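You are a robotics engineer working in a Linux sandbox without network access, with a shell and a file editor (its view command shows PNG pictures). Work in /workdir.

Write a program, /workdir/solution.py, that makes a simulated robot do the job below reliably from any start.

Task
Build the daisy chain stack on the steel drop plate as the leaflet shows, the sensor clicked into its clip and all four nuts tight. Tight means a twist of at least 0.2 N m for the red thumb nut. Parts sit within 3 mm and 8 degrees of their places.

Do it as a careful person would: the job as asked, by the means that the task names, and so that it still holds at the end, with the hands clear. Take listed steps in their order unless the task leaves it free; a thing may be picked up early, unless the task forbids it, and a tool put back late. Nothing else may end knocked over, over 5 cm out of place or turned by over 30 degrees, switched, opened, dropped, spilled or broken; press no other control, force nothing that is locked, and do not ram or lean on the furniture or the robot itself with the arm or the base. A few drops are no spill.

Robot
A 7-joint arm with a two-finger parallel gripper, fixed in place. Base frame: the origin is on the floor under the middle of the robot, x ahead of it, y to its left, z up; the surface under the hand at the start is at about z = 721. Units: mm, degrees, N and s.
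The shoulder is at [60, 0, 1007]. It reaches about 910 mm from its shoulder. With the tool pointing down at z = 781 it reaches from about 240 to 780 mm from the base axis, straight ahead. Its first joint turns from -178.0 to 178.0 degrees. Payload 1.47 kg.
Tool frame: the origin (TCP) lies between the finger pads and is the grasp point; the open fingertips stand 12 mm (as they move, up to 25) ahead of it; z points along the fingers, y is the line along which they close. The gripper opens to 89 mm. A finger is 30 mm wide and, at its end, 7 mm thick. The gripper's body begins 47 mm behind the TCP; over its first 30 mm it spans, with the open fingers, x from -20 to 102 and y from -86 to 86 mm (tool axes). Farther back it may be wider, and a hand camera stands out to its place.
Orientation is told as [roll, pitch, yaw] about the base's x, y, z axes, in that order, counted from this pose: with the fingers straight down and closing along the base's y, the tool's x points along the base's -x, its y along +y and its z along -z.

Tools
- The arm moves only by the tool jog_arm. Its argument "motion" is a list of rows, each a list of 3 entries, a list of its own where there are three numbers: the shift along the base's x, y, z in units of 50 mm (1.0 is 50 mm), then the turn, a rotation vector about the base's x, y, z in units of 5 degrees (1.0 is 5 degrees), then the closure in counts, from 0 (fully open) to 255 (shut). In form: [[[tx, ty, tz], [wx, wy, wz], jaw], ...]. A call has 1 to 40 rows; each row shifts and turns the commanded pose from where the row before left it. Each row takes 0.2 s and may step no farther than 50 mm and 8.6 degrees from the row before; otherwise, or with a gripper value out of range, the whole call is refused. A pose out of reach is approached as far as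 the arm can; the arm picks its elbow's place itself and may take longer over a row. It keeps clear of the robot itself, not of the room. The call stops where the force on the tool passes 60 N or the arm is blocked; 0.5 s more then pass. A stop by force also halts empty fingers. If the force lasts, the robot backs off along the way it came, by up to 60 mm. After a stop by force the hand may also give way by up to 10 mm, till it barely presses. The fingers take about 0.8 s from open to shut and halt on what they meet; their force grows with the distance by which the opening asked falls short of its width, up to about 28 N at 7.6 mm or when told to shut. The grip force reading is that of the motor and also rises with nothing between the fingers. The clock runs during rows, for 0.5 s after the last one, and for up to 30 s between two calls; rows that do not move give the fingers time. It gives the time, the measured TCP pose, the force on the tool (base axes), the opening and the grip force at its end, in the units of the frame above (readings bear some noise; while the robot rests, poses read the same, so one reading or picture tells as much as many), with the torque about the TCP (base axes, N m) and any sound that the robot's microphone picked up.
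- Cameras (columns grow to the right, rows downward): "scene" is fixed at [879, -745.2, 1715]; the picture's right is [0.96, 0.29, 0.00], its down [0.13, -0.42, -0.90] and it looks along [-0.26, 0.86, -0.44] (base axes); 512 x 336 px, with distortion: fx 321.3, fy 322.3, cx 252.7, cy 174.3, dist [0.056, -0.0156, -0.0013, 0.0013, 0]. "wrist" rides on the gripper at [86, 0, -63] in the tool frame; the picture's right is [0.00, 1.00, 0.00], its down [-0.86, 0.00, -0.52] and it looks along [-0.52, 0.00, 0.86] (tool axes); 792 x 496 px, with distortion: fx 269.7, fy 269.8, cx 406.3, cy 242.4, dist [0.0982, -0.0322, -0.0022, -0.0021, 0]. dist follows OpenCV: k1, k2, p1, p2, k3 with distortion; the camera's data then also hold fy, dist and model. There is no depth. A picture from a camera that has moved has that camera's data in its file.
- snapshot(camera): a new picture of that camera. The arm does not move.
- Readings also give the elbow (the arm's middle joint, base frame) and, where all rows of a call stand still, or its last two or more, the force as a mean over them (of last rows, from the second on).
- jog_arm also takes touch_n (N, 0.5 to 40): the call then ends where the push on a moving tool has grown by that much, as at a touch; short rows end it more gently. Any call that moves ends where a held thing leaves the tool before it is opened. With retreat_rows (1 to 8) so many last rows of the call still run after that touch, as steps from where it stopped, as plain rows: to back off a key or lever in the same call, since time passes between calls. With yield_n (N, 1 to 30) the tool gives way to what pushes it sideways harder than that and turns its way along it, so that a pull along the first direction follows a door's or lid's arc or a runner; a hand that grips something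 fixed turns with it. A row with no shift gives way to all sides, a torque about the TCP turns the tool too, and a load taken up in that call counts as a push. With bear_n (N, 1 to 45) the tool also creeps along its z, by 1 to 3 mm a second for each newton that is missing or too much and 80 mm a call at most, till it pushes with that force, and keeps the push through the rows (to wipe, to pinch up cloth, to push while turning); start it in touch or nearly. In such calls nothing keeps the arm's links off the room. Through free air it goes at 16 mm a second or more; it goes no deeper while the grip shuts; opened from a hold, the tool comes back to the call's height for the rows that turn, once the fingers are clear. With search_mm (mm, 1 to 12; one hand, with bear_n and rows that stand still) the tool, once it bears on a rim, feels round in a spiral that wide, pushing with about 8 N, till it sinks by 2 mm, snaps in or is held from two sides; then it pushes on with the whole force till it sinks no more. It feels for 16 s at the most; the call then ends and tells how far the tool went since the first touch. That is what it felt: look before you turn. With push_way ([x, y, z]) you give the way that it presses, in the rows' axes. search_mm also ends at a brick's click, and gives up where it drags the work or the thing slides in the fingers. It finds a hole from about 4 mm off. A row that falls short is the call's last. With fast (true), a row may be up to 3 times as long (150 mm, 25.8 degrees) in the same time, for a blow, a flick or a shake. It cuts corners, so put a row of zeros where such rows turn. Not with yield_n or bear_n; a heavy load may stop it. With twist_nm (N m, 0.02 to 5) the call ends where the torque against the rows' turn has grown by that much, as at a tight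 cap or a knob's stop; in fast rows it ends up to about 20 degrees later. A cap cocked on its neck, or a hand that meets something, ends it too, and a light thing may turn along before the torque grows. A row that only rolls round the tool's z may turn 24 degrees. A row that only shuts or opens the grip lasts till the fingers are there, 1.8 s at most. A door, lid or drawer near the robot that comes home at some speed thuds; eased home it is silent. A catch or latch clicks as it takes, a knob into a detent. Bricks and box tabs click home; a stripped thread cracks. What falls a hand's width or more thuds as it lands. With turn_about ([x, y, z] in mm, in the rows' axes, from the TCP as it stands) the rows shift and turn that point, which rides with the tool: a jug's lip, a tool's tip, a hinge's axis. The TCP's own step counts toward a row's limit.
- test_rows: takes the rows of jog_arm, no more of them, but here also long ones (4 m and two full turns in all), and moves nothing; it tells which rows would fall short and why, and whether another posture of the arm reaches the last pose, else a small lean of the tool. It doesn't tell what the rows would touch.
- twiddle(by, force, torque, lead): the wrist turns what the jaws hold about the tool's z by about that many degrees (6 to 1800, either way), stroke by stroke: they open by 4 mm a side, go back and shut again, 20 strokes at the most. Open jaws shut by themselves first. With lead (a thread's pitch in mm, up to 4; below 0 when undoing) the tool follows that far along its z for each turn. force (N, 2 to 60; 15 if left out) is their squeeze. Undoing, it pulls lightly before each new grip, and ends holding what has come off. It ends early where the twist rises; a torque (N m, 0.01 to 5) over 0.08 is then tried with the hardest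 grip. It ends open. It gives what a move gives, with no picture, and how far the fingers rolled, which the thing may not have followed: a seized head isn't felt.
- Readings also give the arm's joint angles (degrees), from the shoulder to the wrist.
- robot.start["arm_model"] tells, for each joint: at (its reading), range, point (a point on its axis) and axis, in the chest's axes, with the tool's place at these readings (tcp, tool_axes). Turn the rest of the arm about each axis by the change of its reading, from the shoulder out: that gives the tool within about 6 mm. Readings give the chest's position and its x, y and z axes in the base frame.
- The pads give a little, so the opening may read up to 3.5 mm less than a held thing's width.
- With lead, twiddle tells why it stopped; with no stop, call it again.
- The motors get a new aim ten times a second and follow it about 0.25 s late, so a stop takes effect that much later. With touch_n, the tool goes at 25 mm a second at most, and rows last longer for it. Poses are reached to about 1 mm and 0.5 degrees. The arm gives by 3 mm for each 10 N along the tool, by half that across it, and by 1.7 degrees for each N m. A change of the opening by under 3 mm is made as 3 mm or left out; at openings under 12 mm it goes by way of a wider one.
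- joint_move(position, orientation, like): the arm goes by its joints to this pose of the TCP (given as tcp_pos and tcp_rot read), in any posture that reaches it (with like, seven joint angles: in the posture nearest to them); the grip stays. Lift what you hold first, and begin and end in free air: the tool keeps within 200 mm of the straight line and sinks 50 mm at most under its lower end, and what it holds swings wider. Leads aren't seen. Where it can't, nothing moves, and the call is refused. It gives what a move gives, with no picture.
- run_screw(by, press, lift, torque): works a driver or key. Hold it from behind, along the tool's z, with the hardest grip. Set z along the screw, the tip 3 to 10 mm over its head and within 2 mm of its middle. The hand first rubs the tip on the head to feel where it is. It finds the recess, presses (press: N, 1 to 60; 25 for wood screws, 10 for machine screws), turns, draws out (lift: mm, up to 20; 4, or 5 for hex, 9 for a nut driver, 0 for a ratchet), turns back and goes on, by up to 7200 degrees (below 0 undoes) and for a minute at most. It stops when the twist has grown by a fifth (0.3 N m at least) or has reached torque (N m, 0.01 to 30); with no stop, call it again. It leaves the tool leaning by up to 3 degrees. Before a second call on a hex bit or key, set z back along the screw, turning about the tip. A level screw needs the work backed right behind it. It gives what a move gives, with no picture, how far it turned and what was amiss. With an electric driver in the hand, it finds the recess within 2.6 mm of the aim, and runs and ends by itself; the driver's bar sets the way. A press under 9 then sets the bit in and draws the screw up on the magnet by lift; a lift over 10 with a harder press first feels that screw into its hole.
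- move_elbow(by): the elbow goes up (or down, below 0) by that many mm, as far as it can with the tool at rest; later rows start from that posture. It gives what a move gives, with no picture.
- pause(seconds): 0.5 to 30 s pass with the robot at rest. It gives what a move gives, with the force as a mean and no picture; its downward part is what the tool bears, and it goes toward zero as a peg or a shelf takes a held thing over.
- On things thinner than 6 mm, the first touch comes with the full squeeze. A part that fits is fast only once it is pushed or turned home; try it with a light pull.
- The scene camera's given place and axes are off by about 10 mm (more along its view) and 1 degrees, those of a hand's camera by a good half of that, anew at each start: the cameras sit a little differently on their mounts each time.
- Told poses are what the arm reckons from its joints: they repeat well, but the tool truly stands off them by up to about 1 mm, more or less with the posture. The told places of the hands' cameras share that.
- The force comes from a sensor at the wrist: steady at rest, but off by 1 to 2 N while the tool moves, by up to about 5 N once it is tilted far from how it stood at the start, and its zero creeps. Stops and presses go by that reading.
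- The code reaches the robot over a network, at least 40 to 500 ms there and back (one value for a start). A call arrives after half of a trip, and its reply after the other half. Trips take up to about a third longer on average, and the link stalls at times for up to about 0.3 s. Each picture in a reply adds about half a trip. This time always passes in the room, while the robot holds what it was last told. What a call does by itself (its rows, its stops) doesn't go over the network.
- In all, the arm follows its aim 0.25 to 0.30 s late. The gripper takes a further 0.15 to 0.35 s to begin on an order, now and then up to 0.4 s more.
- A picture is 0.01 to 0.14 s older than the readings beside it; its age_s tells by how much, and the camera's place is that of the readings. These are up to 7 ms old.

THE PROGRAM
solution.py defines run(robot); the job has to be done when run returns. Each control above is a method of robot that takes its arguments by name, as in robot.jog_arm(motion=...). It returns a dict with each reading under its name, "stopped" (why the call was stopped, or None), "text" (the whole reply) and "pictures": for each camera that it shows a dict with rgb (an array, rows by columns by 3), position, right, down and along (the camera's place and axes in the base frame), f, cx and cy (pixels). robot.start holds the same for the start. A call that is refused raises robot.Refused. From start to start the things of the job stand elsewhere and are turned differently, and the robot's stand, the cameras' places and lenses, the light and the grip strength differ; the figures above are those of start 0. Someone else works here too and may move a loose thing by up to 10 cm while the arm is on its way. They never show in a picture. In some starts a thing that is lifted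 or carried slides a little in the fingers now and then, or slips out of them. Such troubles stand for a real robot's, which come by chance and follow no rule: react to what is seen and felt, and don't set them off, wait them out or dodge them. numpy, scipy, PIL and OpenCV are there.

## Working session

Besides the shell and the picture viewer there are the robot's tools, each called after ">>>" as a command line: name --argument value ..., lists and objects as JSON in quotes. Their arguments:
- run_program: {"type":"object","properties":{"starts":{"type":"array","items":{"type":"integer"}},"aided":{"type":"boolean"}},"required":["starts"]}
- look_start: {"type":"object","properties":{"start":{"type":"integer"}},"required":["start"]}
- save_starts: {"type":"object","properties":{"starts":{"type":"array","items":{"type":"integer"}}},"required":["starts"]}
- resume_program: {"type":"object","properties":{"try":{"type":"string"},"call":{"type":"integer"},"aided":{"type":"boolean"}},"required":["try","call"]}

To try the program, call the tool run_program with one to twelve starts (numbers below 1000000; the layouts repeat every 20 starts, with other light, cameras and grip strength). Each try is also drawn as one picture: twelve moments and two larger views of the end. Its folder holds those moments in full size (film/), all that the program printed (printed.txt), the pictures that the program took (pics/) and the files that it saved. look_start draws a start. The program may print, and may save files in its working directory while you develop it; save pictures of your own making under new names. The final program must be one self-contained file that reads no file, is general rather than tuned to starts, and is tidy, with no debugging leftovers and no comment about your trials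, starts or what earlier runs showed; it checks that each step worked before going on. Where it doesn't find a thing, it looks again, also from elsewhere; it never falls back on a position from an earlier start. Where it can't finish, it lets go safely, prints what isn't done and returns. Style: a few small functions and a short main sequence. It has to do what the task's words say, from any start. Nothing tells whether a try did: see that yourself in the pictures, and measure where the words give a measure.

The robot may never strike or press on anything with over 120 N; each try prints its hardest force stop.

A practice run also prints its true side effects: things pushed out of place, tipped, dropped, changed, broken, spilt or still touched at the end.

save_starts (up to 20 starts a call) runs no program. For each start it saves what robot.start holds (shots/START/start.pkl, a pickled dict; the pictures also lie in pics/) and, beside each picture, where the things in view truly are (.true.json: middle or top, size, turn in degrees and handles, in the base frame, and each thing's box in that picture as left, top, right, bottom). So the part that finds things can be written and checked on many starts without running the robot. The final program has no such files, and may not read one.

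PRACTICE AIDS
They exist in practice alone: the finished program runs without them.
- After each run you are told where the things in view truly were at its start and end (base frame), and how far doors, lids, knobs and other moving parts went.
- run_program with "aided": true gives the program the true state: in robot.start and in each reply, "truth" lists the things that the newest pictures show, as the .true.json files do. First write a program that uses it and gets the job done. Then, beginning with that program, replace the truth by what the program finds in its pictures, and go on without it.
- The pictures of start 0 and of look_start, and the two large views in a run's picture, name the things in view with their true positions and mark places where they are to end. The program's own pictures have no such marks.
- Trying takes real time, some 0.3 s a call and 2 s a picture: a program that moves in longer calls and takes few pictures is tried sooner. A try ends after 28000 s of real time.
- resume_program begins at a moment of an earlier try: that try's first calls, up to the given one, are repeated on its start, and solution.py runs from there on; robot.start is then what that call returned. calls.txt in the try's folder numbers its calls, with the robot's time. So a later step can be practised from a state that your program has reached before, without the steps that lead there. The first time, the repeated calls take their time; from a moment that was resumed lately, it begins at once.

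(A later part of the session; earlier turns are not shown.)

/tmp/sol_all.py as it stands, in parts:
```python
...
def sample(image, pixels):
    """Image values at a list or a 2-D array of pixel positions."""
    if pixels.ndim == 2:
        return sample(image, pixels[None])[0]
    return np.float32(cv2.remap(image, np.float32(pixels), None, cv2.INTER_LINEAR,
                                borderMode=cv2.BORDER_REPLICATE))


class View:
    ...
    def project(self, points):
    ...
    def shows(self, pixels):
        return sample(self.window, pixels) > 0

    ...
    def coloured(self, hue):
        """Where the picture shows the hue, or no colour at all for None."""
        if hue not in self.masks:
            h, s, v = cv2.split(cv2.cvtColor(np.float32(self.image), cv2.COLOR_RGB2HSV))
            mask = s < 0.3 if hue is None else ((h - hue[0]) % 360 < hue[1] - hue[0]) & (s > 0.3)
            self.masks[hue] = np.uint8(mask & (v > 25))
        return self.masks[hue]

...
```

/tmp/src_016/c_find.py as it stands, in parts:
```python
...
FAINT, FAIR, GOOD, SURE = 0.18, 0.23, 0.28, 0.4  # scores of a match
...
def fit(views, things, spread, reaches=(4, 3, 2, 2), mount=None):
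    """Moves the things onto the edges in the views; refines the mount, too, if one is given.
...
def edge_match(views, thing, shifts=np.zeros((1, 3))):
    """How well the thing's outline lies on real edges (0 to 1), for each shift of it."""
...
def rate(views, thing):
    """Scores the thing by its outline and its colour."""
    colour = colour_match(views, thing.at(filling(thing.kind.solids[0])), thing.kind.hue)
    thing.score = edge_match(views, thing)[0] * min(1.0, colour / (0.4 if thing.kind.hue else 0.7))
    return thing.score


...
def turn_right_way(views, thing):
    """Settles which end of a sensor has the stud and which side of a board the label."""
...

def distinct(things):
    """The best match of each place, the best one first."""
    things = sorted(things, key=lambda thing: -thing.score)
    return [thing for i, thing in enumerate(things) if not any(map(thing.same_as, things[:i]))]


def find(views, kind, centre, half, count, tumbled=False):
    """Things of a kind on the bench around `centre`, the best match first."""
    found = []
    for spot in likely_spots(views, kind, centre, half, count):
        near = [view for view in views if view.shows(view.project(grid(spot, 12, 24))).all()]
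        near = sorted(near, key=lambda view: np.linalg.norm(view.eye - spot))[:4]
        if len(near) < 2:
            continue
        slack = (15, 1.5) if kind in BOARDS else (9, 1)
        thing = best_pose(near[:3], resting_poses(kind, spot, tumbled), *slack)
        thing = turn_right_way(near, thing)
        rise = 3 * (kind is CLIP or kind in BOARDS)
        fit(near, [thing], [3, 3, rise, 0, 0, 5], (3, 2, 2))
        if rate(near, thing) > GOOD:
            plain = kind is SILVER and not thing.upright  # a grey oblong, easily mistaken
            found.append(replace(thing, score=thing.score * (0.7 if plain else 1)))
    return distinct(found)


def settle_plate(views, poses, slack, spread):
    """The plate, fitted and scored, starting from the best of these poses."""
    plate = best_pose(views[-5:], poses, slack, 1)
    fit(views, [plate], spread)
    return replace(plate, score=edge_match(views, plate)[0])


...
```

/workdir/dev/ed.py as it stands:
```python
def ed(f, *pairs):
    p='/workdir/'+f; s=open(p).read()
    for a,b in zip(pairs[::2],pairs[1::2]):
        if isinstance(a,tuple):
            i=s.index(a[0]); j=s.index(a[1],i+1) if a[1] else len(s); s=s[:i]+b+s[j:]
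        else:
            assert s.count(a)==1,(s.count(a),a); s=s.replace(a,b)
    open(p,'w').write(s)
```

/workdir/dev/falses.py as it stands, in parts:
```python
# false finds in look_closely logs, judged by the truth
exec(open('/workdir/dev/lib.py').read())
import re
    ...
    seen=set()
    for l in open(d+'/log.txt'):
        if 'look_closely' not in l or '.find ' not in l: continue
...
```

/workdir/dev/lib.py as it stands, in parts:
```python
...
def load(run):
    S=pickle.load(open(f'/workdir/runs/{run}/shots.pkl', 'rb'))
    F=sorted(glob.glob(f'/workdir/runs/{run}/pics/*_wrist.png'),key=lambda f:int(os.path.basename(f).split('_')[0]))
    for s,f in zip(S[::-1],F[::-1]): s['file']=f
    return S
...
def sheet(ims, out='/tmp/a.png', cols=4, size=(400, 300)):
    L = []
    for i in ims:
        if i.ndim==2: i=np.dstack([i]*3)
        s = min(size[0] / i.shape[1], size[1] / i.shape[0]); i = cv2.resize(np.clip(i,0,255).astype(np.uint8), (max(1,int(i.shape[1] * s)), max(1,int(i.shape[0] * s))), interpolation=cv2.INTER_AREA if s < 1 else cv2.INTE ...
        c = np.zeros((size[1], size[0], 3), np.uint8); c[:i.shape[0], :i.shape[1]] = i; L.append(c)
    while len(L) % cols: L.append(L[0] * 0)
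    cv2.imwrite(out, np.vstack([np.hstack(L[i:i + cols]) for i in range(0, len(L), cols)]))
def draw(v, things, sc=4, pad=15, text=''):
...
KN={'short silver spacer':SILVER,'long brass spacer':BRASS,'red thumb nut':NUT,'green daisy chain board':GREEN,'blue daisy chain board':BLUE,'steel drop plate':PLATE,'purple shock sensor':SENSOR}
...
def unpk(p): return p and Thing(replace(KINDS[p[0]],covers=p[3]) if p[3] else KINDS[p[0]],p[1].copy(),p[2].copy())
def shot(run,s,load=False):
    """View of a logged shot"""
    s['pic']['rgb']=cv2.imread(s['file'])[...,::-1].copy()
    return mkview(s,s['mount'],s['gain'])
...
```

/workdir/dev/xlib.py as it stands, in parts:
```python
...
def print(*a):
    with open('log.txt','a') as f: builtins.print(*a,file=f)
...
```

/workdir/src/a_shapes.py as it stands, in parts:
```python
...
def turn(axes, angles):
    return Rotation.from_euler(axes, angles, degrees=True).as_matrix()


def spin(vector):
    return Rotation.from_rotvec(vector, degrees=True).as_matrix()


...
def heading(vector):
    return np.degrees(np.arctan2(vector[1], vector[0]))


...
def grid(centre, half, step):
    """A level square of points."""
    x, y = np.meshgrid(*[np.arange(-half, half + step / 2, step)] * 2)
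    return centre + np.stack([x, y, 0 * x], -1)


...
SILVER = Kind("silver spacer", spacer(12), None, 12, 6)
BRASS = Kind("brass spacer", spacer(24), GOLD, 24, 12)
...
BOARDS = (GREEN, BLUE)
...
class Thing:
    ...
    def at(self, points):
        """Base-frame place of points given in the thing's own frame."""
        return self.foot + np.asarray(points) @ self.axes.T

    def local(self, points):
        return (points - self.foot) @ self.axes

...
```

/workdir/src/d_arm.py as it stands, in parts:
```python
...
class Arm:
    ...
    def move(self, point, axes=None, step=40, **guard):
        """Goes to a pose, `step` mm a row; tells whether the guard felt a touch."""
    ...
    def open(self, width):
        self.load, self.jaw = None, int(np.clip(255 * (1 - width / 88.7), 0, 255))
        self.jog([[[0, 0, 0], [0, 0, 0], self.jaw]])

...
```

>>> run_program --starts '[52,53,55,56,57,58,61,62]' --aided true

```text
start 52: the program ran to its end; ended at 473 s after 299 calls; force stops 0; side effects: none; picture: runs/018_start52/film.png
truly, at the start (base frame, mm): short silver spacer middle [490.0, 483.0, 732.0], turned -163.0 degrees; long brass spacer middle [359.0, 596.0, 738.0], turned -164.0 degrees; short silver spacer middle [374.0, 141.0, 732.0], turned -163.0 degrees; long brass spacer middle [268.0, 354.0, 738.0], turned -11.0 degrees; short silver spacer middle [124.0, 522.0, 732.0], turned -38.0 degrees; long brass spacer middle [520.0, 531.0, 738.0], turned -160.0 degrees; short silver spacer middle [288.0, 313.0, 732.0], turned 38.0 degrees; long brass spacer middle [448.0, 341.0, 744.0], turned -145.0 degrees; green daisy chain board middle [285.0, 681.0, 735.0], turned -144.0 degrees; blue daisy chain board middle [133.0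, 714.0, 735.0], turned 65.0 degrees; red thumb nut middle [532.0, 232.0, 734.0], turned -151.0 degrees; red thumb nut middle [416.0, 284.0, 740.0], turned 112.0 degrees; red thumb nut middle [413.0, 559.0, 734.0], turned 39.0 degrees; red thumb nut middle [390.0, 222.0, 740.0], turned 154.0 degrees; purple shock sensor middle [406.0, 634.0, 734.0], turned -175.0 degrees; steel drop plate middle [283.0, 478.0, 757.0], turned -46.0 degrees
truly, at the end (base frame, mm): short silver spacer middle [287.0, 224.0, 733.0], turned -94.0 degrees; short silver spacer middle [317.0, 351.0, 733.0], turned -174.0 degrees; green daisy chain board middle [474.0, 319.0, 746.0], turned -17.0 degrees; blue daisy chain board middle [273.0, 443.0, 784.0], turned -49.0 degrees; red thumb nut middle [532.0, 232.0, 734.0], turned -151.0 degrees; red thumb nut middle [416.0, 284.0, 740.0], turned 112.0 degrees; red thumb nut middle [232.0, 368.0, 734.0], turned -117.0 degrees; red thumb nut middle [390.0, 222.0, 740.0], turned 154.0 degrees; red banana plug middle [578.0, 249.0, 732.0], turned -42.0 degrees; red test lead middle [516.0, 147.0, 729.0]; red banana plug middle [632.0, 199.0, 732.0], turned -60.0 degrees; yellow banana plug middle [629.0, 97.0, 732.0], turned -2.0 degrees; yellow banana plug middle [713.0, 110.0, 732.0], turned -21.0 degrees; steel drop plate middle [283.0, 478.0, 757.0], turned -46.0 degrees; yellow test lead middle [640.0, -10.0, 729.0]; black banana plug middle [746.0, 51.0, 732.0], turned -46.0 degrees

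start 53: the program ran to its end; ended at 474 s after 270 calls; force stops 0; side effects: none; picture: runs/018_start53/film.png
truly, at the start (base frame, mm): short silver spacer middle [391.0, 358.0, 735.0], turned -43.0 degrees; long brass spacer middle [588.0, 265.0, 741.0], turned 42.0 degrees; long brass spacer middle [338.0, 348.0, 741.0], turned -26.0 degrees; short silver spacer middle [630.0, 168.0, 741.0], turned -77.0 degrees; long brass spacer middle [656.0, 100.0, 741.0], turned -142.0 degrees; short silver spacer middle [638.0, 342.0, 735.0], turned 14.0 degrees; long brass spacer middle [507.0, 55.0, 741.0], turned -22.0 degrees; green daisy chain board middle [434.0, 225.0, 737.0], turned 89.0 degrees; blue daisy chain board middle [276.0, 452.0, 737.0], turned 175.0 degrees; red thumb nut middle [526.0, 473.0, 736.0], turned -59.0 degrees; red thumb nut middle [707.0, 106.0, 736.0], turned -70.0 degrees; red thumb nut middle [582.0, 15.0, 736.0], turned -98.0 degrees; red thumb nut middle [620.0, 400.0, 736.0], turned -6.0 degrees; purple shock sensor middle [572.0, 439.0, 737.0], turned -141.0 degrees; steel drop plate middle [491.0, 373.0, 759.0], turned -52.0 degrees; red test lead middle [696.0, -32.0, 731.0]
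truly, at the end (base frame, mm): long brass spacer middle [338.0, 348.0, 741.0], turned -26.0 degrees; long brass spacer middle [656.0, 100.0, 741.0], turned -142.0 degrees; long brass spacer middle [507.0, 54.0, 741.0], turned -22.0 degrees; green daisy chain board middle [559.0, 72.0, 742.0], turned 132.0 degrees; blue daisy chain board middle [430.0, 407.0, 798.0], turned -110.0 degrees; red thumb nut middle [707.0, 106.0, 736.0], turned -70.0 degrees; red thumb nut middle [597.0, -28.0, 736.0], turned -100.0 degrees; purple shock sensor middle [572.0, 440.0, 737.0], turned -139.0 degrees; red test lead middle [696.0, -32.0, 731.0]; red banana plug middle [749.0, 68.0, 735.0], turned -19.0 degrees; red banana plug middle [786.0, 51.0, 735.0], turned -43.0 degrees; yellow test lead middle [783.0, -75.0, 731.0]; yellow banana plug middle [877.0, -39.0, 735.0], turned -47.0 degrees; yellow banana plug middle [895.0, 4.0, 735.0], turned -60.0 degrees; steel drop plate middle [491.0, 373.0, 759.0], turned -52.0 degrees

start 55: the program ran to its end; ended at 422 s after 250 calls; force stops 0; side effects: none; picture: runs/018_start55/film.png
truly, at the start (base frame, mm): short silver spacer middle [497.0, 312.0, 741.0], turned -102.0 degrees; long brass spacer middle [464.0, 367.0, 747.0], turned -123.0 degrees; short silver spacer middle [608.0, 336.0, 735.0], turned -69.0 degrees; long brass spacer middle [454.0, 510.0, 741.0], turned -88.0 degrees; short silver spacer middle [158.0, 494.0, 735.0], turned -149.0 degrees; long brass spacer middle [436.0, 247.0, 747.0], turned -20.0 degrees; short silver spacer middle [304.0, 245.0, 735.0], turned -166.0 degrees; long brass spacer middle [276.0, 290.0, 741.0], turned 142.0 degrees; green daisy chain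 board middle [29.0, 580.0, 737.0], turned -133.0 degrees; blue daisy chain board middle [145.0, 666.0, 737.0], turned -32.0 degrees; red thumb nut middle [522.0, 192.0, 736.0], turned -152.0 degrees; red thumb nut middle [444.0, 192.0, 736.0], turned -168.0 degrees; red thumb nut middle [305.0, 362.0, 736.0], turned 35.0 degrees; red thumb nut middle [574.0, 297.0, 736.0], turned -148.0 degrees; purple shock sensor middle [316.0, 629.0, 737.0], turned -108.0 degrees; steel drop plate middle [286.0, 508.0, 759.0], turned -43.0 degrees
truly, at the end (base frame, mm): long brass spacer middle [277.0, 453.0, 755.0], turned -102.0 degrees; long brass spacer middle [435.0, 247.0, 747.0], turned -21.0 degrees; long brass spacer middle [276.0, 290.0, 741.0], turned 142.0 degrees; green daisy chain board middle [479.0, 188.0, 755.0], turned -71.0 degrees; blue daisy chain board middle [212.0, 445.0, 745.0], turned -54.0 degrees; red thumb nut middle [519.0, 188.0, 738.0], turned -144.0 degrees; red thumb nut middle [438.0, 194.0, 736.0], turned -170.0 degrees; red thumb nut middle [125.0, 567.0, 736.0], turned -156.0 degrees; red thumb nut middle [574.0, 297.0, 736.0], turned -148.0 degrees; red test lead middle [541.0, 154.0, 731.0]; yellow test lead middle [604.0, 88.0, 731.0]; red banana plug middle [653.0, 176.0, 735.0], turned -49.0 degrees; red banana plug middle [599.0, 285.0, 735.0], turned -29.0 degrees; yellow banana plug middle [692.0, 185.0, 735.0], turned -50.0 degrees; yellow banana plug middle [728.0, 101.0, 735.0], turned -79.0 degrees; black banana plug middle [772.0, 107.0, 735.0], turned -42.0 degrees

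start 56: the program ran to its end; ended at 447 s after 281 calls; force stops 0; side effects: none; picture: runs/018_start56/film.png
truly, at the start (base frame, mm): short silver spacer middle [373.0, 588.0, 729.0], turned 29.0 degrees; long brass spacer middle [389.0, 229.0, 741.0], turned 43.0 degrees; short silver spacer middle [142.0, 383.0, 729.0], turned 123.0 degrees; long brass spacer middle [466.0, 281.0, 741.0], turned 53.0 degrees; short silver spacer middle [193.0, 354.0, 729.0], turned 137.0 degrees; long brass spacer middle [492.0, 473.0, 735.0], turned 152.0 degrees; long brass spacer middle [452.0, 397.0, 735.0], turned 70.0 degrees; green daisy chain board middle [161.0, 564.0, 731.0], turned -38.0 degrees; blue daisy chain board middle [254.0, 700.0, 731.0], turned 58.0 degrees; red thumb nut middle [548.0, 377.0, 731.0], turned -12.0 degrees; red thumb nut middle [501.0, 150.0, 730.0], turned 100.0 degrees; red thumb nut middle [199.0, 425.0, 730.0], turned -33.0 degrees; red thumb nut middle [264.0, 354.0, 730.0], turned -135.0 degrees; purple shock sensor middle [82.0, 495.0, 731.0], turned -69.0 degrees; steel drop plate middle [314.0, 435.0, 753.0], turned -48.0 degrees
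truly, at the end (base frame, mm): long brass spacer middle [389.0, 229.0, 741.0], turned 43.0 degrees; short silver spacer middle [395.0, 412.0, 743.0], turned -21.0 degrees; long brass spacer middle [467.0, 314.0, 741.0], turned 7.0 degrees; long brass spacer middle [309.0, 367.0, 743.0], turned -125.0 degrees; green daisy chain board middle [473.0, 260.0, 743.0], turned -175.0 degrees; blue daisy chain board middle [374.0, 341.0, 747.0], turned -76.0 degrees; red thumb nut middle [501.0, 150.0, 730.0], turned 100.0 degrees; red thumb nut middle [199.0, 425.0, 730.0], turned -33.0 degrees; red thumb nut middle [325.0, 300.0, 730.0], turned 153.0 degrees; red banana plug middle [634.0, 110.0, 729.0], turned -49.0 degrees; red test lead middle [551.0, 29.0, 725.0]; red banana plug middle [652.0, 92.0, 729.0], turned -48.0 degrees; yellow test lead middle [619.0, -11.0, 725.0]; yellow banana plug middle [723.0, 73.0, 729.0], turned -58.0 degrees; steel drop plate middle [314.0, 435.0, 753.0], turned -48.0 degrees; yellow banana plug middle [733.0, -1.0, 729.0], turned -74.0 degrees

start 57: the program ran to its end; ended at 433 s after 255 calls; force stops 0; side effects: none; picture: runs/018_start57/film.png
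truly, at the start (base frame, mm): short silver spacer middle [417.0, 593.0, 729.0], turned 138.0 degrees; long brass spacer middle [597.0, 275.0, 735.0], turned -43.0 degrees; short silver spacer middle [374.0, 116.0, 729.0], turned 73.0 degrees; long brass spacer middle [417.0, 271.0, 741.0], turned 175.0 degrees; short silver spacer middle [551.0, 474.0, 729.0], turned -24.0 degrees; long brass spacer middle [360.0, 543.0, 735.0], turned 14.0 degrees; short silver spacer middle [577.0, 209.0, 729.0], turned 81.0 degrees; long brass spacer middle [217.0, 434.0, 735.0], turned 105.0 degrees; green daisy chain board middle [63.0, 524.0, 731.0], turned -55.0 degrees; blue daisy chain board middle [183.0, 662.0, 731.0], turned -57.0 degrees; red thumb nut middle [271.0, 283.0, 730.0], turned -46.0 degrees; red thumb nut middle [537.0, 193.0, 730.0], turned -50.0 degrees; red thumb nut middle [427.0, 501.0, 730.0], turned 42.0 degrees; red thumb nut middle [519.0, 417.0, 730.0], turned 76.0 degrees; purple shock sensor middle [317.0, 665.0, 731.0], turned 134.0 degrees; steel drop plate middle [304.0, 452.0, 753.0], turned -49.0 degrees
truly, at the end (base frame, mm):

start 58: the program ran to its end; ended at 376 s after 245 calls; force stops 0; side effects: none; picture: runs/018_start58/film.png
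truly, at the start (base frame, mm): short silver spacer middle [441.0, 455.0, 724.0], turned -147.0 degrees; long brass spacer middle [227.0, 405.0, 730.0], turned 60.0 degrees; short silver spacer middle [448.0, 363.0, 730.0], turned 76.0 degrees; long brass spacer middle [499.0, 502.0, 730.0], turned 72.0 degrees; short silver spacer middle [202.0, 442.0, 724.0], turned -44.0 degrees; long brass spacer middle [386.0, 585.0, 730.0], turned 74.0 degrees; long brass spacer middle [437.0, 303.0, 736.0], turned 88.0 degrees; green daisy chain board middle [105.0, 587.0, 726.0], turned -9.0 degrees; blue daisy chain board middle [265.0, 793.0, 726.0], turned 134.0 degrees; red thumb nut middle [655.0, 451.0, 725.0], turned -168.0 degrees; red thumb nut middle [332.0, 356.0, 725.0], turned -38.0 degrees; red thumb nut middle [553.0, 217.0, 725.0], turned 136.0 degrees; red thumb nut middle [599.0, 280.0, 725.0], turned 22.0 degrees; purple shock sensor middle [460.0, 581.0, 726.0], turned 58.0 degrees; steel drop plate middle [312.0, 497.0, 748.0], turned -44.0 degrees
truly, at the end (base frame, mm):

start 61: the program ran to its end; ended at 503 s after 268 calls; force stops 0; side effects: none; picture: runs/018_start61/film.png
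truly, at the start (base frame, mm): short silver spacer middle [557.0, 139.0, 719.0], turned -111.0 degrees; long brass spacer middle [476.0, 162.0, 725.0], turned 107.0 degrees; short silver spacer middle [528.0, 396.0, 719.0], turned 1.0 degrees; long brass spacer middle [494.0, 488.0, 725.0], turned 125.0 degrees; short silver spacer middle [411.0, 616.0, 719.0], turned 116.0 degrees; long brass spacer middle [507.0, 118.0, 725.0], turned 48.0 degrees; short silver spacer middle [755.0, 286.0, 719.0], turned 12.0 degrees; long brass spacer middle [571.0, 352.0, 731.0], turned -51.0 degrees; green daisy chain board middle [148.0, 531.0, 721.0], turned -78.0 degrees; blue daisy chain board middle [290.0, 654.0, 721.0], turned -152.0 degrees; red thumb nut middle [640.0, 159.0, 720.0], turned 166.0 degrees; red thumb nut middle [342.0, 360.0, 720.0], turned -16.0 degrees; red thumb nut middle [543.0, 531.0, 720.0], turned -3.0 degrees; red thumb nut middle [391.0, 308.0, 720.0], turned -68.0 degrees; purple shock sensor middle [453.0, 531.0, 721.0], turned -45.0 degrees; steel drop plate middle [397.0, 450.0, 743.0], turned -42.0 degrees
truly, at the end (base frame, mm): long brass spacer middle [476.0, 161.0, 725.0], turned 107.0 degrees; short silver spacer middle [685.0, 232.0, 719.0], turned 12.0 degrees; long brass spacer middle [571.0, 352.0, 731.0], turned -51.0 degrees; green daisy chain board middle [530.0, 111.0, 738.0], turned 3.0 degrees; blue daisy chain board middle [493.0, 422.0, 737.0], turned 64.0 degrees; red thumb nut middle [640.0, 159.0, 720.0], turned 166.0 degrees; red thumb nut middle [543.0, 531.0, 720.0], turned -3.0 degrees; purple shock sensor middle [453.0, 531.0, 721.0], turned -45.0 degrees; red test lead middle [680.0, 60.0, 715.0]; red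 banana plug middle [744.0, 146.0, 719.0], turned -32.0 degrees; yellow test lead middle [768.0, 49.0, 715.0]; red banana plug middle [771.0, 147.0, 719.0], turned -42.0 degrees; yellow banana plug middle [840.0, 130.0, 719.0], turned -62.0 degrees; yellow banana plug middle [884.0, 114.0, 719.0], turned -51.0 degrees; black banana plug middle [889.0, 57.0, 719.0], turned -42.0 degrees; steel drop plate middle [397.0, 450.0, 743.0], turned -42.0 degrees

start 62: the program ran to its end; ended at 477 s after 294 calls; force stops 0; side effects: ds nut on the floor; picture: runs/018_start62/film.png
truly, at the start (base frame, mm): short silver spacer middle [326.0, 324.0, 732.0], turned -9.0 degrees; long brass spacer middle [525.0, 196.0, 738.0], turned 16.0 degrees; short silver spacer middle [557.0, 109.0, 738.0], turned 113.0 degrees; long brass spacer middle [685.0, 29.0, 738.0], turned 94.0 degrees; short silver spacer middle [591.0, 377.0, 732.0], turned 142.0 degrees; long brass spacer middle [794.0, 117.0, 738.0], turned -120.0 degrees; short silver spacer middle [433.0, 76.0, 732.0], turned -4.0 degrees; long brass spacer middle [737.0, 90.0, 738.0], turned -150.0 degrees; green daisy chain board middle [270.0, 412.0, 735.0], turned -142.0 degrees; blue daisy chain board middle [392.0, 598.0, 735.0], turned 39.0 degrees; red thumb nut middle [641.0, 335.0, 734.0], turned 155.0 degrees; red thumb nut middle [678.0, 277.0, 734.0], turned 138.0 degrees; red thumb nut middle [558.0, 340.0, 734.0], turned 61.0 degrees; red thumb nut middle [345.0, 229.0, 734.0], turned 73.0 degrees; purple shock sensor middle [392.0, 491.0, 734.0], turned -117.0 degrees; steel drop plate middle [449.0, 304.0, 757.0], turned -49.0 degrees
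truly, at the end (base frame, mm): long brass spacer middle [544.0, 291.0, 733.0], turned 7.0 degrees; long brass spacer middle [794.0, 117.0, 738.0], turned -120.0 degrees; long brass spacer middle [737.0, 90.0, 738.0], turned -150.0 degrees; green daisy chain board middle [721.0, 27.0, 755.0], turned -177.0 degrees; blue daisy chain board middle [491.0, 368.0, 746.0], turned -104.0 degrees; red thumb nut middle [345.0, 229.0, 734.0], turned 73.0 degrees; purple shock sensor middle [392.0, 491.0, 734.0], turned -117.0 degrees; red banana plug middle [754.0, -33.0, 732.0], turned -60.0 degrees; red banana plug middle [786.0, -2.0, 733.0], turned -79.0 degrees; red test lead middle [699.0, -96.0, 730.0]; yellow banana plug middle [838.0, -42.0, 732.0], turned -52.0 degrees; yellow test lead middle [732.0, -141.0, 731.0]; yellow banana plug middle [828.0, -129.0, 732.0], turned -34.0 degrees; black banana plug middle [887.0, -149.0, 732.0], turned -49.0 degrees; steel drop plate middle [449.0, 304.0, 757.0], turned -49.0 degrees
```

```bash
cd /workdir && cat > dev/cases.py <<'E'
exec(open('/workdir/dev/lib.py').read())
def cases(pref='018'):
    for d in sorted(glob.glob(f'/workdir/runs/{pref}*')):
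        run=os.path.basename(d); S={s['n']:s for s in load(run)}; N=sorted(S)
        L=[l for l in open(d+'/log.txt') if ' CASE ' in l]
        for a,b in zip(L,L[1:]):
            na,nb=int(a.split()[0]),int(b.split()[0])
            if nb-na>6 or '{' not in a or '{' not in b: continue
            ta,tb=(eval(l[l.index('{'):]) for l in (a,b))
            i=N.index(nb); sh=[S[n] for n in N[i-3:i+1]]
            if np.linalg.norm(np.subtract(ta['centre'],tb['centre']))>2: continue
            if np.linalg.norm((np.add(sh[0]['r']['tcp_pos'],sh[1]['r']['tcp_pos'])/2-tb['centre'])[:2])>30: continue
            yield run,nb,KN[tb['name']],tb,sh
E
python - <<'E'
exec(open('/workdir/dev/cases.py').read())
ims=[]
for run,n,k,t,sh in cases():
    p=unpk(sh[0]['plate'])
    print(run[9:],n,k.name[:6],p.local(np.array(t['centre'])).round(),t.get('tilt'),end=' | ')
    if k in BOARDS:
        v=shot(run,sh[0]); im=np.clip(v.rgb*v.gain,0,255).astype(np.uint8)[:330,150:650,::-1].copy(); cv2.putText(im,f'{run[9:]} {n} {t.get("tilt")}',(5,25),0,.8,(0,0,255),2); ims.append(im)
print(t)
sheet(ims,cols=4,size=(400,264))
E
grep -h "TEXT" runs/018*/log.txt | cut -c1-700; dev/M 018 | cut -c1-130
```

```text
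52 74 silver [125.  86.   6.] 0 | 52 106 silver [  3. 132.   7.] 90 | 52 138 silver [125.  86.   6.] 0 | 52 170 silver [115. -63.   7.] 90 | 52 202 brass  [-130.  -64.    6.] 90 | 52 237 thumb  [  43. -112.    7.] 0 | 52 268 blue b [ 18. -31.  57.] 33 | 52 299 green  [247.  27.  20.] 1 | 53 73 silver [-82.  16.  21.] 0 | 53 105 silver [ 85. 118.   7.] 90 | 53 137 silver [ 85. 118.   7.] 90 | 53 187 brass  [-17.  22.  21.] 90 | 53 238 blue b [-65. -26.  70.] 0 | 53 270 green  [ 277. -134.   14.] 7 | 55 73 silver [-169.  -35.    6.] 90 | 55 219 blue b [-11. -95.  16.] 10 | 55 250 green  [ 360. -103.   26.] 12 | 56 74 silver [-32.  77.   6.] 90 | 56 107 silver [-152.   30.    6.] 90 | 56 218 thumb  [108. -71.   7.] 0 | 57 98 silver [-51. -10.  20.] 180 | 57 130 silver [-63.   1.  20.] 180 | 57 161 silver [-63.   1.  20.] 180 | 61 73 silver [-13. -31.  20.] 90 | 61 105 silver [ 195. -155.    6.] 90 | 61 136 silver [-13. -31.  20.] 90 | 61 181 brass  [-41. -92.   6.] 90 | 61 237 blue b [89. 43. 24.] 8 | 61 268 green  [ 324. -164.   25.] 15 | 62 74 silver [-222.   20.    6.] 90 | 62 105 silver [-222.   20.    6.] 90 | 62 137 silver [134. 108.   6.] 90 | 62 169 silver [-204.   30.    6.] 90 | 62 232 thumb  [ -12. -127.    7.] 0 | 62 263 blue b [-21.  75.  19.] 8 | 62 294 green  [387.  25.  28.] 16 | {'name': 'green daisy chain board', 'centre': [721.0, 27.0, 755.0], 'size': [132.0, 77.0, 17.0], 'yaw': -177.0, 'tilt': 16, 'foot_top_z': [726.0, 783.0]}
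153 286    TEXT time: 286.0 | tcp_pos: [483.4, 448.0, 843.3] | tcp_rot: [0.2, 61.7, -25.4] | force: [-0.2, 0.9, -0.2] | torque: [-0.05, 0.0, 0.08] | grip_width: 14.0 | finger_force: 27.3 | joint angles: [21.2, 83.7, 38.5, 22.7, 15.3, 108.9, -115.2] | elbow: [323.9, 136.8, 998.0] | out of reach, approached as far as the arm can: row 23 (row 23: the arm is stretched; short by 10.0 mm and 0.0 degrees) | joints allow a turn about the tool's z of: [290.0, -60.0] | chest position: [-0.0, 0.1, 1007.0] | chest axes: [[1.0, 0.0, 0.0], [0.0, 1.0, 0.0], [0.0, 0.0, 1.0]]
204 375    TEXT time: 374.9 | tcp_pos: [406.1, 406.5, 843.8] | tcp_rot: [0.2, 62.2, -41.1] | force: [-0.1, 0.5, -0.4] | torque: [0.01, 0.01, 0.02] | grip_width: 24.4 | finger_force: 27.9 | joint angles: [20.4, 87.4, 42.9, 26.2, -164.6, -90.8, 70.8] | elbow: [323.1, 135.9, 982.0] | out of reach, approached as far as the arm can: row 1 (row 1: the arm is stretched; short by 26.0 mm and 0.0 degrees) | joints allow a turn about the tool's z of: [110.0, -250.0] | chest position: [-0.0, 0.1, 1007.0] | chest axes: [[1.0, 0.0, 0.0], [0.0, 1.0, 0.0], [0.0, 0.0, 1.0]]
89 169    TEXT time: 168.7 | tcp_pos: [355.3, 550.4, 842.7] | tcp_rot: [-0.5, 62.3, -13.7] | force: [-0.4, 0.4, -0.6] | torque: [-0.01, 0.03, 0.03] | grip_width: 13.6 | finger_force: 27.8 | joint angles: [44.4, 83.2, -10.6, 19.5, 62.4, 114.2, -119.9] | elbow: [278.9, 201.0, 990.0] | out of reach, approached as far as the arm can: row 22 (row 22: the arm is stretched; short by 8.0 mm and 0.0 degrees) | joints allow a turn about the tool's z of: [290.0, -60.0] | chest position: [0.1, -0.1, 1007.0] | chest axes: [[1.0, 0.0, 0.0], [0.0, 1.0, 0.0], [0.0, 0.0, 1.0]]
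58 109    TEXT time: 109.0 | tcp_pos: [389.7, 510.5, 833.3] | tcp_rot: [0.2, 61.9, -12.7] | force: [0.3, 0.2, 0.6] | torque: [0.01, -0.04, 0.08] | grip_width: 13.3 | finger_force: 21.9 | joint angles: [31.3, 85.1, 42.0, 22.5, 11.1, 110.1, -116.3] | elbow: [293.9, 182.9, 992.9] | out of reach, approached as far as the arm can: row 29 (row 29: the arm is stretched; short by 11.0 mm and 0.0 degrees) | joints allow a turn about the tool's z of: [290.0, -60.0] | chest position: [-0.1, -0.0, 1006.9] | chest axes: [[1.0, 0.0, 0.0], [0.0, 1.0, 0.0], [0.0, 0.0, 1.0]]
== 018_start52 done at: 
== 018_start53 done at: 
  _run.travel.move the arm didn't get where it was sent @153,204
== 018_start55 done at: 
  _run.travel.move the arm didn't get where it was sent @89
== 018_start56 done at: 
== 018_start57 done at: 
== 018_start58 done at: 
  _run.travel.move the arm didn't get where it was sent @58
  _run.pick.grasp something is in the fingers' way @195
== 018_start61 done at: 
  _run.pick.grasp the silver spacer has moved @147
== 018_start62 done at: 
```

View /tmp/a.png

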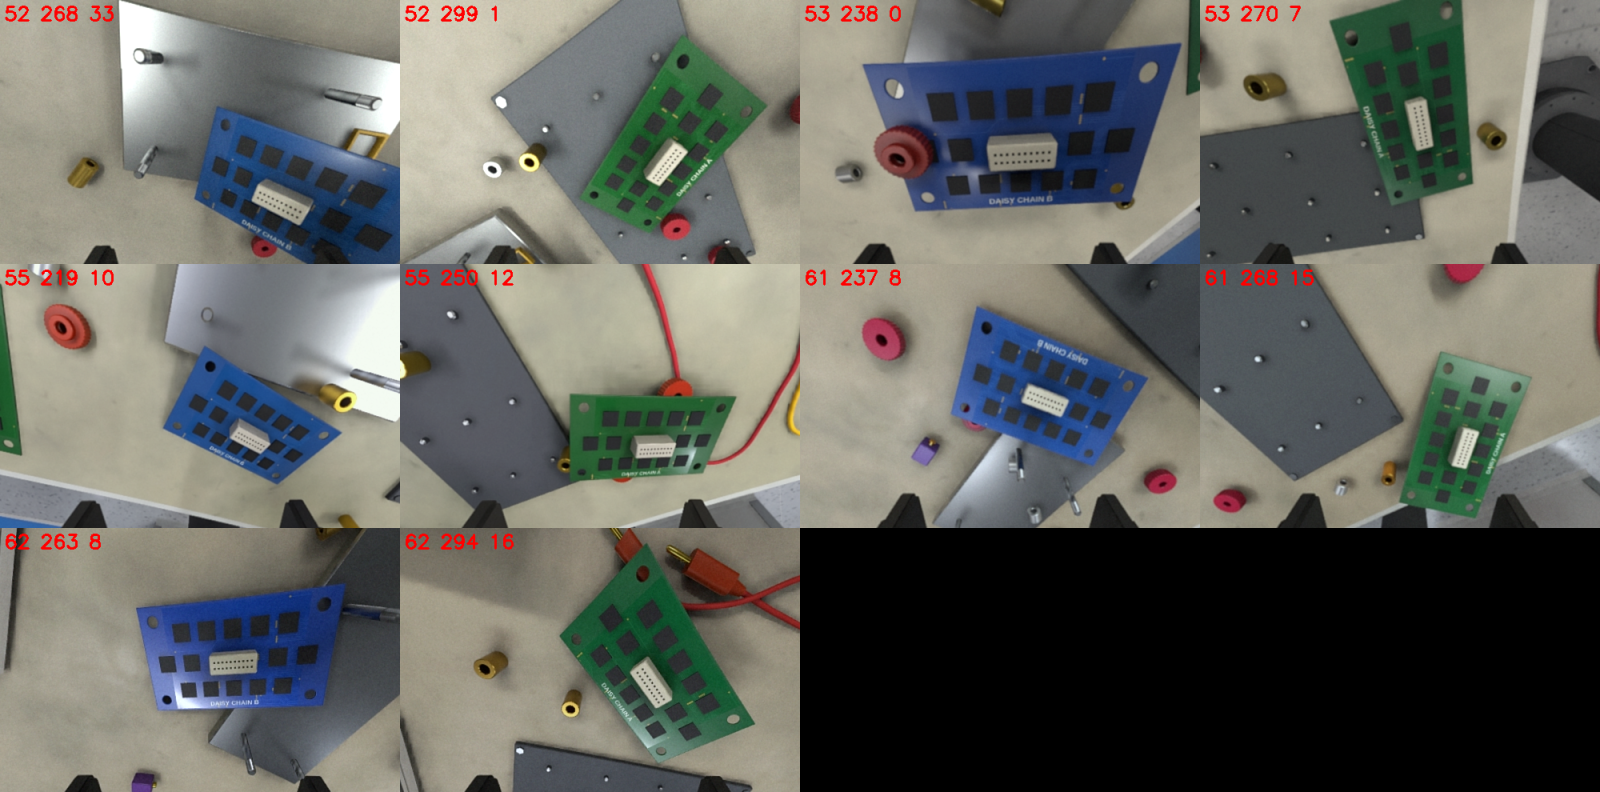

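```bash
cd /workdir && python - <<'E'
exec(open('dev/ed.py').read())
ed('src/c_find.py',
'''def distinct(things):''','''def propped_pose(views, board):
    """The pose of a board that lies on something: it spans its patch of colour in each view."""
    ways = np.array([turn("z", angle)[:2, 0] for angle in range(0, 360, 15)])
    corners = np.array([*product((-66, 66), (-38.5, 38.5), [1])])
    rims = []
    for view in views:
        patches, _ = ndimage.label(view.coloured(board.kind.hue) & view.window)
        hit = sample(np.float32(patches), view.project(grid(board.foot, 60, 4)).round())
        patch = np.bincount(np.int32(hit.ravel()), minlength=2)[1:].argmax() + 1
        pixels = np.argwhere(patches == patch)[:, ::-1]
        if not len(pixels):
            return board
        rims.append(pixels[(pixels @ ways.T).argmax(0)])
    whole = [view.shows(rim[:, None] + 5 * ways).all(1) for view, rim in zip(views, rims)]

    def pose(move):
        return replace(board, axes=spin(move[3:]) @ board.axes, foot=board.foot + move[:3])

    def misses(move):
        over = np.array([(view.project(pose(move).at(corners)) @ ways.T).max(0)
                         - (rim * ways).sum(1) for view, rim in zip(views, rims)])
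        return np.where(whole, over, over.clip(None, 0)).ravel()

    tries = [least_squares(misses, [0, 0, 20, 0, 0, yaw], loss="soft_l1", max_nfev=40)
             for yaw in (-60, 0, 60)]
    board = turn_right_way(views, pose(min(tries, key=lambda result: result.cost).x))
    fit(views, [board], [3] * 6)
    return replace(board, score=0.8 * rate(views, board) * (board.axes[2, 2] > 0.5))


def distinct(things):''',
('        if rate(near, thing) > GOOD:','def settle_plate'),
'''        if rate(near, thing) < 0.55 and kind in BOARDS and tumbled:
            thing = max(thing, propped_pose(near, thing), key=lambda pose: pose.score)
        found.append(thing)
    return distinct(thing for thing in found if thing.score > GOOD)


''')
E
python - <<'E'
exec(open('/workdir/dev/cases.py').read())
for run,n,k,t,sh in cases():
    if k in BOARDS:
        V=[shot(run,s) for s in sh]; spot=np.r_[t['centre'][:2],sh[0]['z']]
        print(run[9:],n,t['tilt'],t['yaw'],end=': ')
        for W in (V[:2],V[2:]):
            t0=time.time(); F=find(W,k,spot,170,4,True)
            for f in F: print((f.middle-t['centre']).round(1),'%.1f %.1f s=%.2f'%(np.degrees(np.arccos(f.axes[2,2])),heading(f.axes[:,0]),f.score),end=' ')
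            print('(%.1fs)'%(time.time()-t0),end=' | ')
        print()
E
```

```text
52 268 33 -49.0: [-0.7 -0.3  0.6] 33.4 -48.8 s=0.57 (1.5s) | (1.4s) | 
52 299 1 -17.0: [-0.1 -0.1  0.6] 1.4 -17.2 s=0.55 (1.5s) | [ 0.  -1.3 -3. ] 5.6 161.9 s=0.34 (1.3s) | 
53 238 0 -110.0: [ 0.  -0.2 -0.7] 0.1 -109.7 s=0.57 (2.5s) | [ 0.2 -0.5 -0.9] 0.1 -109.8 s=0.54 (1.5s) | 
53 270 7 132.0: [ 0.1  0.3 -4.3] 0.0 131.9 s=0.36 (1.6s) | [-0.6 -0.3 -0.5] 7.1 131.9 s=0.55 (1.9s) | 
55 219 10 -54.0: [-0.8  0.1  0.2] 10.1 -54.4 s=0.62 (1.5s) | [-0.7 -0.   0.1] 10.0 -54.4 s=0.61 (1.8s) | 
55 250 12 -71.0: [-0.8  0.3  0.2] 12.0 -71.3 s=0.57 (1.7s) | [-0.6 -0.1  0.1] 12.5 -71.3 s=0.55 (1.6s) | 
61 237 8 64.0: [ 1.3 -1.1 -0.5] 8.1 -116.5 s=0.62 (1.5s) | [ 1.1 -1.  -0.8] 7.9 63.5 s=0.62 (1.4s) | 
61 268 15 3.0: [ 0.4 -1.2 -0.6] 16.4 2.3 s=0.53 (1.5s) | (1.3s) | 
62 263 8 -104.0: [-0.2 -0.1  0.7] 8.3 -103.5 s=0.63 (1.6s) | (1.5s) | 
62 294 16 -177.0: [-1.   0.   0.5] 15.5 -177.2 s=0.56 (1.7s) | [-1.  -0.3  0.1] 15.4 -177.1 s=0.56 (1.3s) | 
```

```bash
cd /workdir && python - <<'E'
exec(open('/workdir/dev/cases.py').read())
bad={('52',268):1,('52',299):1,('53',270):0,('61',268):1,('62',263):1}
ims=[]; _p=propped_pose; _ls=least_squares
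def least_squares(*a,**k):
    r=_ls(*a,**k); print('   ',r.x.round(0),round(r.cost,1),r.nfev,(r.fun==0).sum()); return r
def propped_pose(V,b):
    r=_p(V,b); print(r.foot,r.score,len(V))
    for v in V: ims.append(draw(v,[r],sc=2,pad=40))
    return r
for run,n,k,t,sh in cases():
    if (run[9:],n) in bad:
        i=bad[run[9:],n]; V=[shot(run,s) for s in sh][2*i:2*i+2]; spot=np.r_[t['centre'][:2],sh[0]['z']]
        print(run,n,t['centre']); find(V,k,spot,170,1,True)
sheet(ims,cols=6,size=(260,220))
E
```

```text
018_start52 268 [273.0, 443.0, 784.0]
    [-112.   79.   75.    3.    5.  -83.] 626.0 26 5
    [-109.  102.   64.  -52.    4.  -26.] 679.9 29 3
    [-109.  102.   64.  -52.    4.  -26.] 679.9 34 3
[292.49 416.23 802.33] 0.023370257628391945 2
018_start52 299 [474.0, 319.0, 746.0]
    [  1.  -9.   5.  30.  -5. -52.] 668.7 20 4
    [16. -1.  5.  2.  5. -0.] 325.6 13 6
    [ -8.  -6.  13.   2. -31.  86.] 664.5 21 7
[473.27 318.04 734.78] 0.3373608056743828 2
018_start53 270 [559.0, 72.0, 742.0]
    [ 24. -11.   9. -40.  19. -81.] 438.7 21 7
    [-0. -0.  0. -6. -2. -0.] 76.4 13 7
    [ 24. -11.   9.  20.  41.  91.] 438.7 21 7
[559.13  72.17 730.84] 0.3143609708184463 2
018_start61 268 [530.0, 111.0, 738.0]
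    [  0.  -5.  -9.   5.  40. -97.] 664.3 24 0
    [ 16.  12. -14.  -7.  49.  -6.] 535.8 30 6
    [ 0. -5. -9. 38. -5. 77.] 664.3 18 0
[509.41 108.68 700.79] 0.050182055904562206 2
018_start62 263 [491.0, 368.0, 746.0]
    [-12.  11.  14.  -4. -35. -70.] 975.1 25 0
    [ -3.   1.  22.  -9. -13.  -2.] 139.8 16 0
    [-12.  19.  23. -40. -13.  63.] 895.9 40 0
[488.32 367.57 750.85] 0.08474918903047142 2
```

View /tmp/a.png

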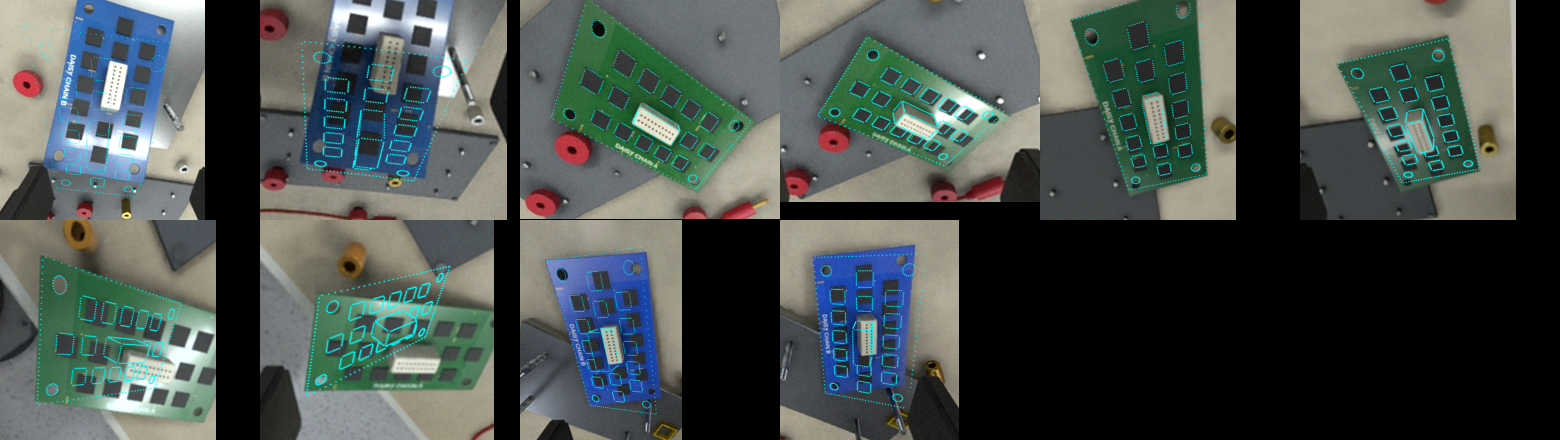

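```bash
cd /workdir && python - <<'E'
exec(open('dev/ed.py').read())
ed('src/c_find.py',
('def propped_pose','def distinct'),'''def propped_pose(views, board):
    """The pose of a board that lies on something: it spans its patch of colour in each view."""
    ways = np.array([turn("z", angle)[:2, 0] for angle in range(0, 360, 10)]).T
    corners, spans = np.array([*product((-66, 66), (-38.5, 38.5), [1])]), []
    for view in views:
        patches, _ = ndimage.label(view.coloured(board.kind.hue))
        hit = sample(np.float32(patches), view.project(grid(board.foot, 60, 4)).round())
        patch = np.bincount(np.int32(hit.ravel()), minlength=2)[1:].argmax() + 1
        spans.append((np.argwhere(patches == patch)[:, ::-1] @ ways).max(0, initial=-1e3))

    def pose(move):
        return replace(board, axes=spin(move[3:]) @ board.axes, foot=board.foot + move[:3])

    def misses(move):
        over = [(view.project(pose(move).at(corners)) @ ways).max(0) for view in views]
        over = np.subtract(over, spans).ravel()
        return over.clip(None, 0) + np.sqrt(np.log1p(over.clip(0) ** 2))  # glare eats into a patch

    poses = [pose(least_squares(misses, [0, 0, 30, *tilt, yaw], max_nfev=60).x)
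             for tilt, yaw in product(((15, 15), (-15, -15)), (-60, 0, 60))]
    board = max(poses, key=lambda pose: edge_match(views, pose))
    fit(views, [board], [3] * 6, (6, 4, 3, 2, 2))
    return replace(turn_right_way(views, board), score=0.9 * rate(views, board) * (board.axes[2, 2] > 0.5))


''')
E
cat > /tmp/tb.py <<'E'
exec(open('/workdir/dev/cases.py').read())
for run,n,k,t,sh in cases():
    if k in BOARDS:
        V=[shot(run,s) for s in sh]; spot=np.r_[t['centre'][:2],sh[0]['z']]
        print(run[9:],n,t['tilt'],t['yaw'],end=': ')
        for W in (V[:2],V[2:],V):
            t0=time.time(); F=find(W,k,spot,170,4,True)
            for f in F: print((f.middle-t['centre']).round(1),'%.1f %.1f s=%.2f'%(np.degrees(np.arccos(f.axes[2,2])),heading(f.axes[:,0]),f.score),end=' ')
            print('(%.1fs)'%(time.time()-t0),end=' | ')
        print()
E
python /tmp/tb.py
```

```text
52 268 33 -49.0: [-0.7 -0.3  0.6] 33.4 -48.9 s=0.64 (1.4s) | [-0.5 -0.4  0.4] 33.5 -48.8 s=0.70 (1.2s) | [-0.6 -0.3  0.6] 33.5 -48.8 s=0.68 (2.1s) | 
52 299 1 -17.0: [-0.1 -0.1  0.6] 1.4 -17.2 s=0.62 (1.6s) | [-0.1 -0.2  0.8] 1.0 -17.2 s=0.63 (1.4s) | [-0.  -0.1  0.9] 1.1 -17.2 s=0.62 (2.0s) | 
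53 238 0 -110.0: [ 0.  -0.2 -0.7] 0.1 -109.8 s=0.64 (2.9s) | [ 0.2 -0.4 -0.9] 0.2 -109.8 s=0.61 (2.2s) | [ 0.1 -0.3 -0.7] 0.1 -109.8 s=0.63 (2.1s) | 
53 270 7 132.0: [-0.6 -0.4 -0.6] 6.9 132.0 s=0.62 (1.5s) | [-0.6 -0.3 -0.5] 7.0 131.9 s=0.62 (1.6s) | [-0.6 -0.3 -0.6] 6.9 132.0 s=0.63 (2.3s) | 
55 219 10 -54.0: [-0.8  0.1  0.2] 10.1 -54.4 s=0.70 (1.6s) | [-0.8 -0.   0.1] 10.1 -54.4 s=0.69 (1.7s) | [-0.8  0.   0.2] 10.0 -54.4 s=0.70 (3.4s) | 
55 250 12 -71.0: [-0.8  0.3  0.2] 12.0 -71.3 s=0.64 (1.9s) | [-0.7  0.2 -0.3] 11.9 -71.4 s=0.62 (1.6s) | [-0.7  0.3  0.2] 12.0 -71.3 s=0.64 (1.9s) | 
61 237 8 64.0: [ 1.4 -1.1 -0.5] 8.1 -116.5 s=0.70 (1.5s) | [ 1.1 -1.  -0.8] 7.9 63.5 s=0.70 (1.8s) | [ 1.2 -1.  -0.8] 7.9 63.5 s=0.70 (2.5s) | 
61 268 15 3.0: [ 0.7 -0.9  0.3] 15.3 2.3 s=0.64 (1.5s) | [ 0.9 -0.9 -0. ] 15.2 2.4 s=0.64 (1.6s) | [ 0.8 -0.9  0.3] 15.3 2.3 s=0.64 (2.3s) | 
62 263 8 -104.0: (2.1s) | (1.4s) | (3.0s) | 
62 294 16 -177.0: [-0.9 -0.   0.5] 15.5 -177.2 s=0.63 (3.0s) | [-0.9 -0.2  0.4] 15.4 -177.3 s=0.63 (2.5s) | [-0.9 -0.1  0.5] 15.5 -177.2 s=0.64 (2.6s) | 
```

```bash
cd /workdir && cat > /tmp/tb2.py <<'E'
exec(open('/workdir/dev/cases.py').read())
import inspect
base=src[src.index('def propped_pose'):src.index('def distinct')]
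old='return over.clip(None, 0) + np.sqrt(np.log1p(over.clip(0) ** 2))'
C=[(run,n,k,t,[shot(run,s) for s in sh],sh[0]['z']) for run,n,k,t,sh in cases() if k in BOARDS]
for new,loss in [('return np.where(over > 0, 0.2 * over, over)','soft_l1'),('return np.where(over > 0, 0.5 * over, over)','soft_l1'),('return over','cauchy'),('return over / 3','cauchy'),('return np.where(over > 0, 0.2 * over, over)','cauchy')]:
    exec(base.replace(old,new).replace('max_nfev=60',f'max_nfev=60, loss="{loss}"'))
    out=[]
    for run,n,k,t,V,z in C:
        spot=np.r_[t['centre'][:2],z]
        out.append(''.join('+' if (F:=find(W,k,spot,170,2,True)) and F[0].score>.5 else '-' for W in (V[:2],V[2:],V)))
    print(new,loss,*out)
E
python /tmp/tb2.py
```

```text
return np.where(over > 0, 0.2 * over, over) soft_l1 +++ +++ +++ +++ +++ +++ +++ +++ --- +++
return np.where(over > 0, 0.5 * over, over) soft_l1 +++ +++ +++ +++ +++ +++ +++ +++ --+ +++
return over cauchy +-+ +++ +++ +++ +++ +++ +++ +++ +++ +++
return over / 3 cauchy +++ +++ +++ +++ +++ +++ +++ +++ +++ +++
return np.where(over > 0, 0.2 * over, over) cauchy +-+ +++ +++ +++ +++ +++ +++ +++ +-+ +++
```

```bash
cd /workdir && python - <<'E'
exec(open('dev/ed.py').read())
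ed('src/c_find.py',
('    def misses(move):','def distinct'),'''    def misses(move):
        reached = [(view.project(pose(move).at(corners)) @ ways).max(0) for view in views]
        return np.subtract(reached, spans).ravel() / 3

    poses = [pose(least_squares(misses, [0, 0, 30, tilt, tilt, yaw], loss="cauchy", max_nfev=60).x)
             for tilt, yaw in product((15, -15), (-60, 0, 60))]
    board = max(poses, key=lambda pose: edge_match(views, pose) * pose.axes[2, 2])
    fit(views, [board], [3] * 6, (6, 4, 3, 2, 2))
    return replace(turn_right_way(views, board), score=0.9 * rate(views, board))


''')
E
python /tmp/tb.py | grep -c "s=0.[67].*s=0.[67].*s=0.[67]"
python - <<'E'
exec(open('/workdir/dev/cases.py').read())
ims=[]; seen=set()
for run,n,k,t,sh in cases():
    if k in (SILVER,BRASS) and t['tilt']>0 and (run,tuple(t['centre'])) not in seen:
        seen.add((run,tuple(t['centre'])))
        for s in sh:
            v=shot(run,s); h=24; u=v.project(np.array([t['centre']]))[0].clip([h,h],[792-h,496-h]).astype(int)
            ims.append(np.clip(v.rgb*v.gain,0,255).astype(np.uint8)[u[1]-h:u[1]+h,u[0]-h:u[0]+h,::-1])
sheet(ims,cols=12,size=(130,130))
E
```

```text
9
```

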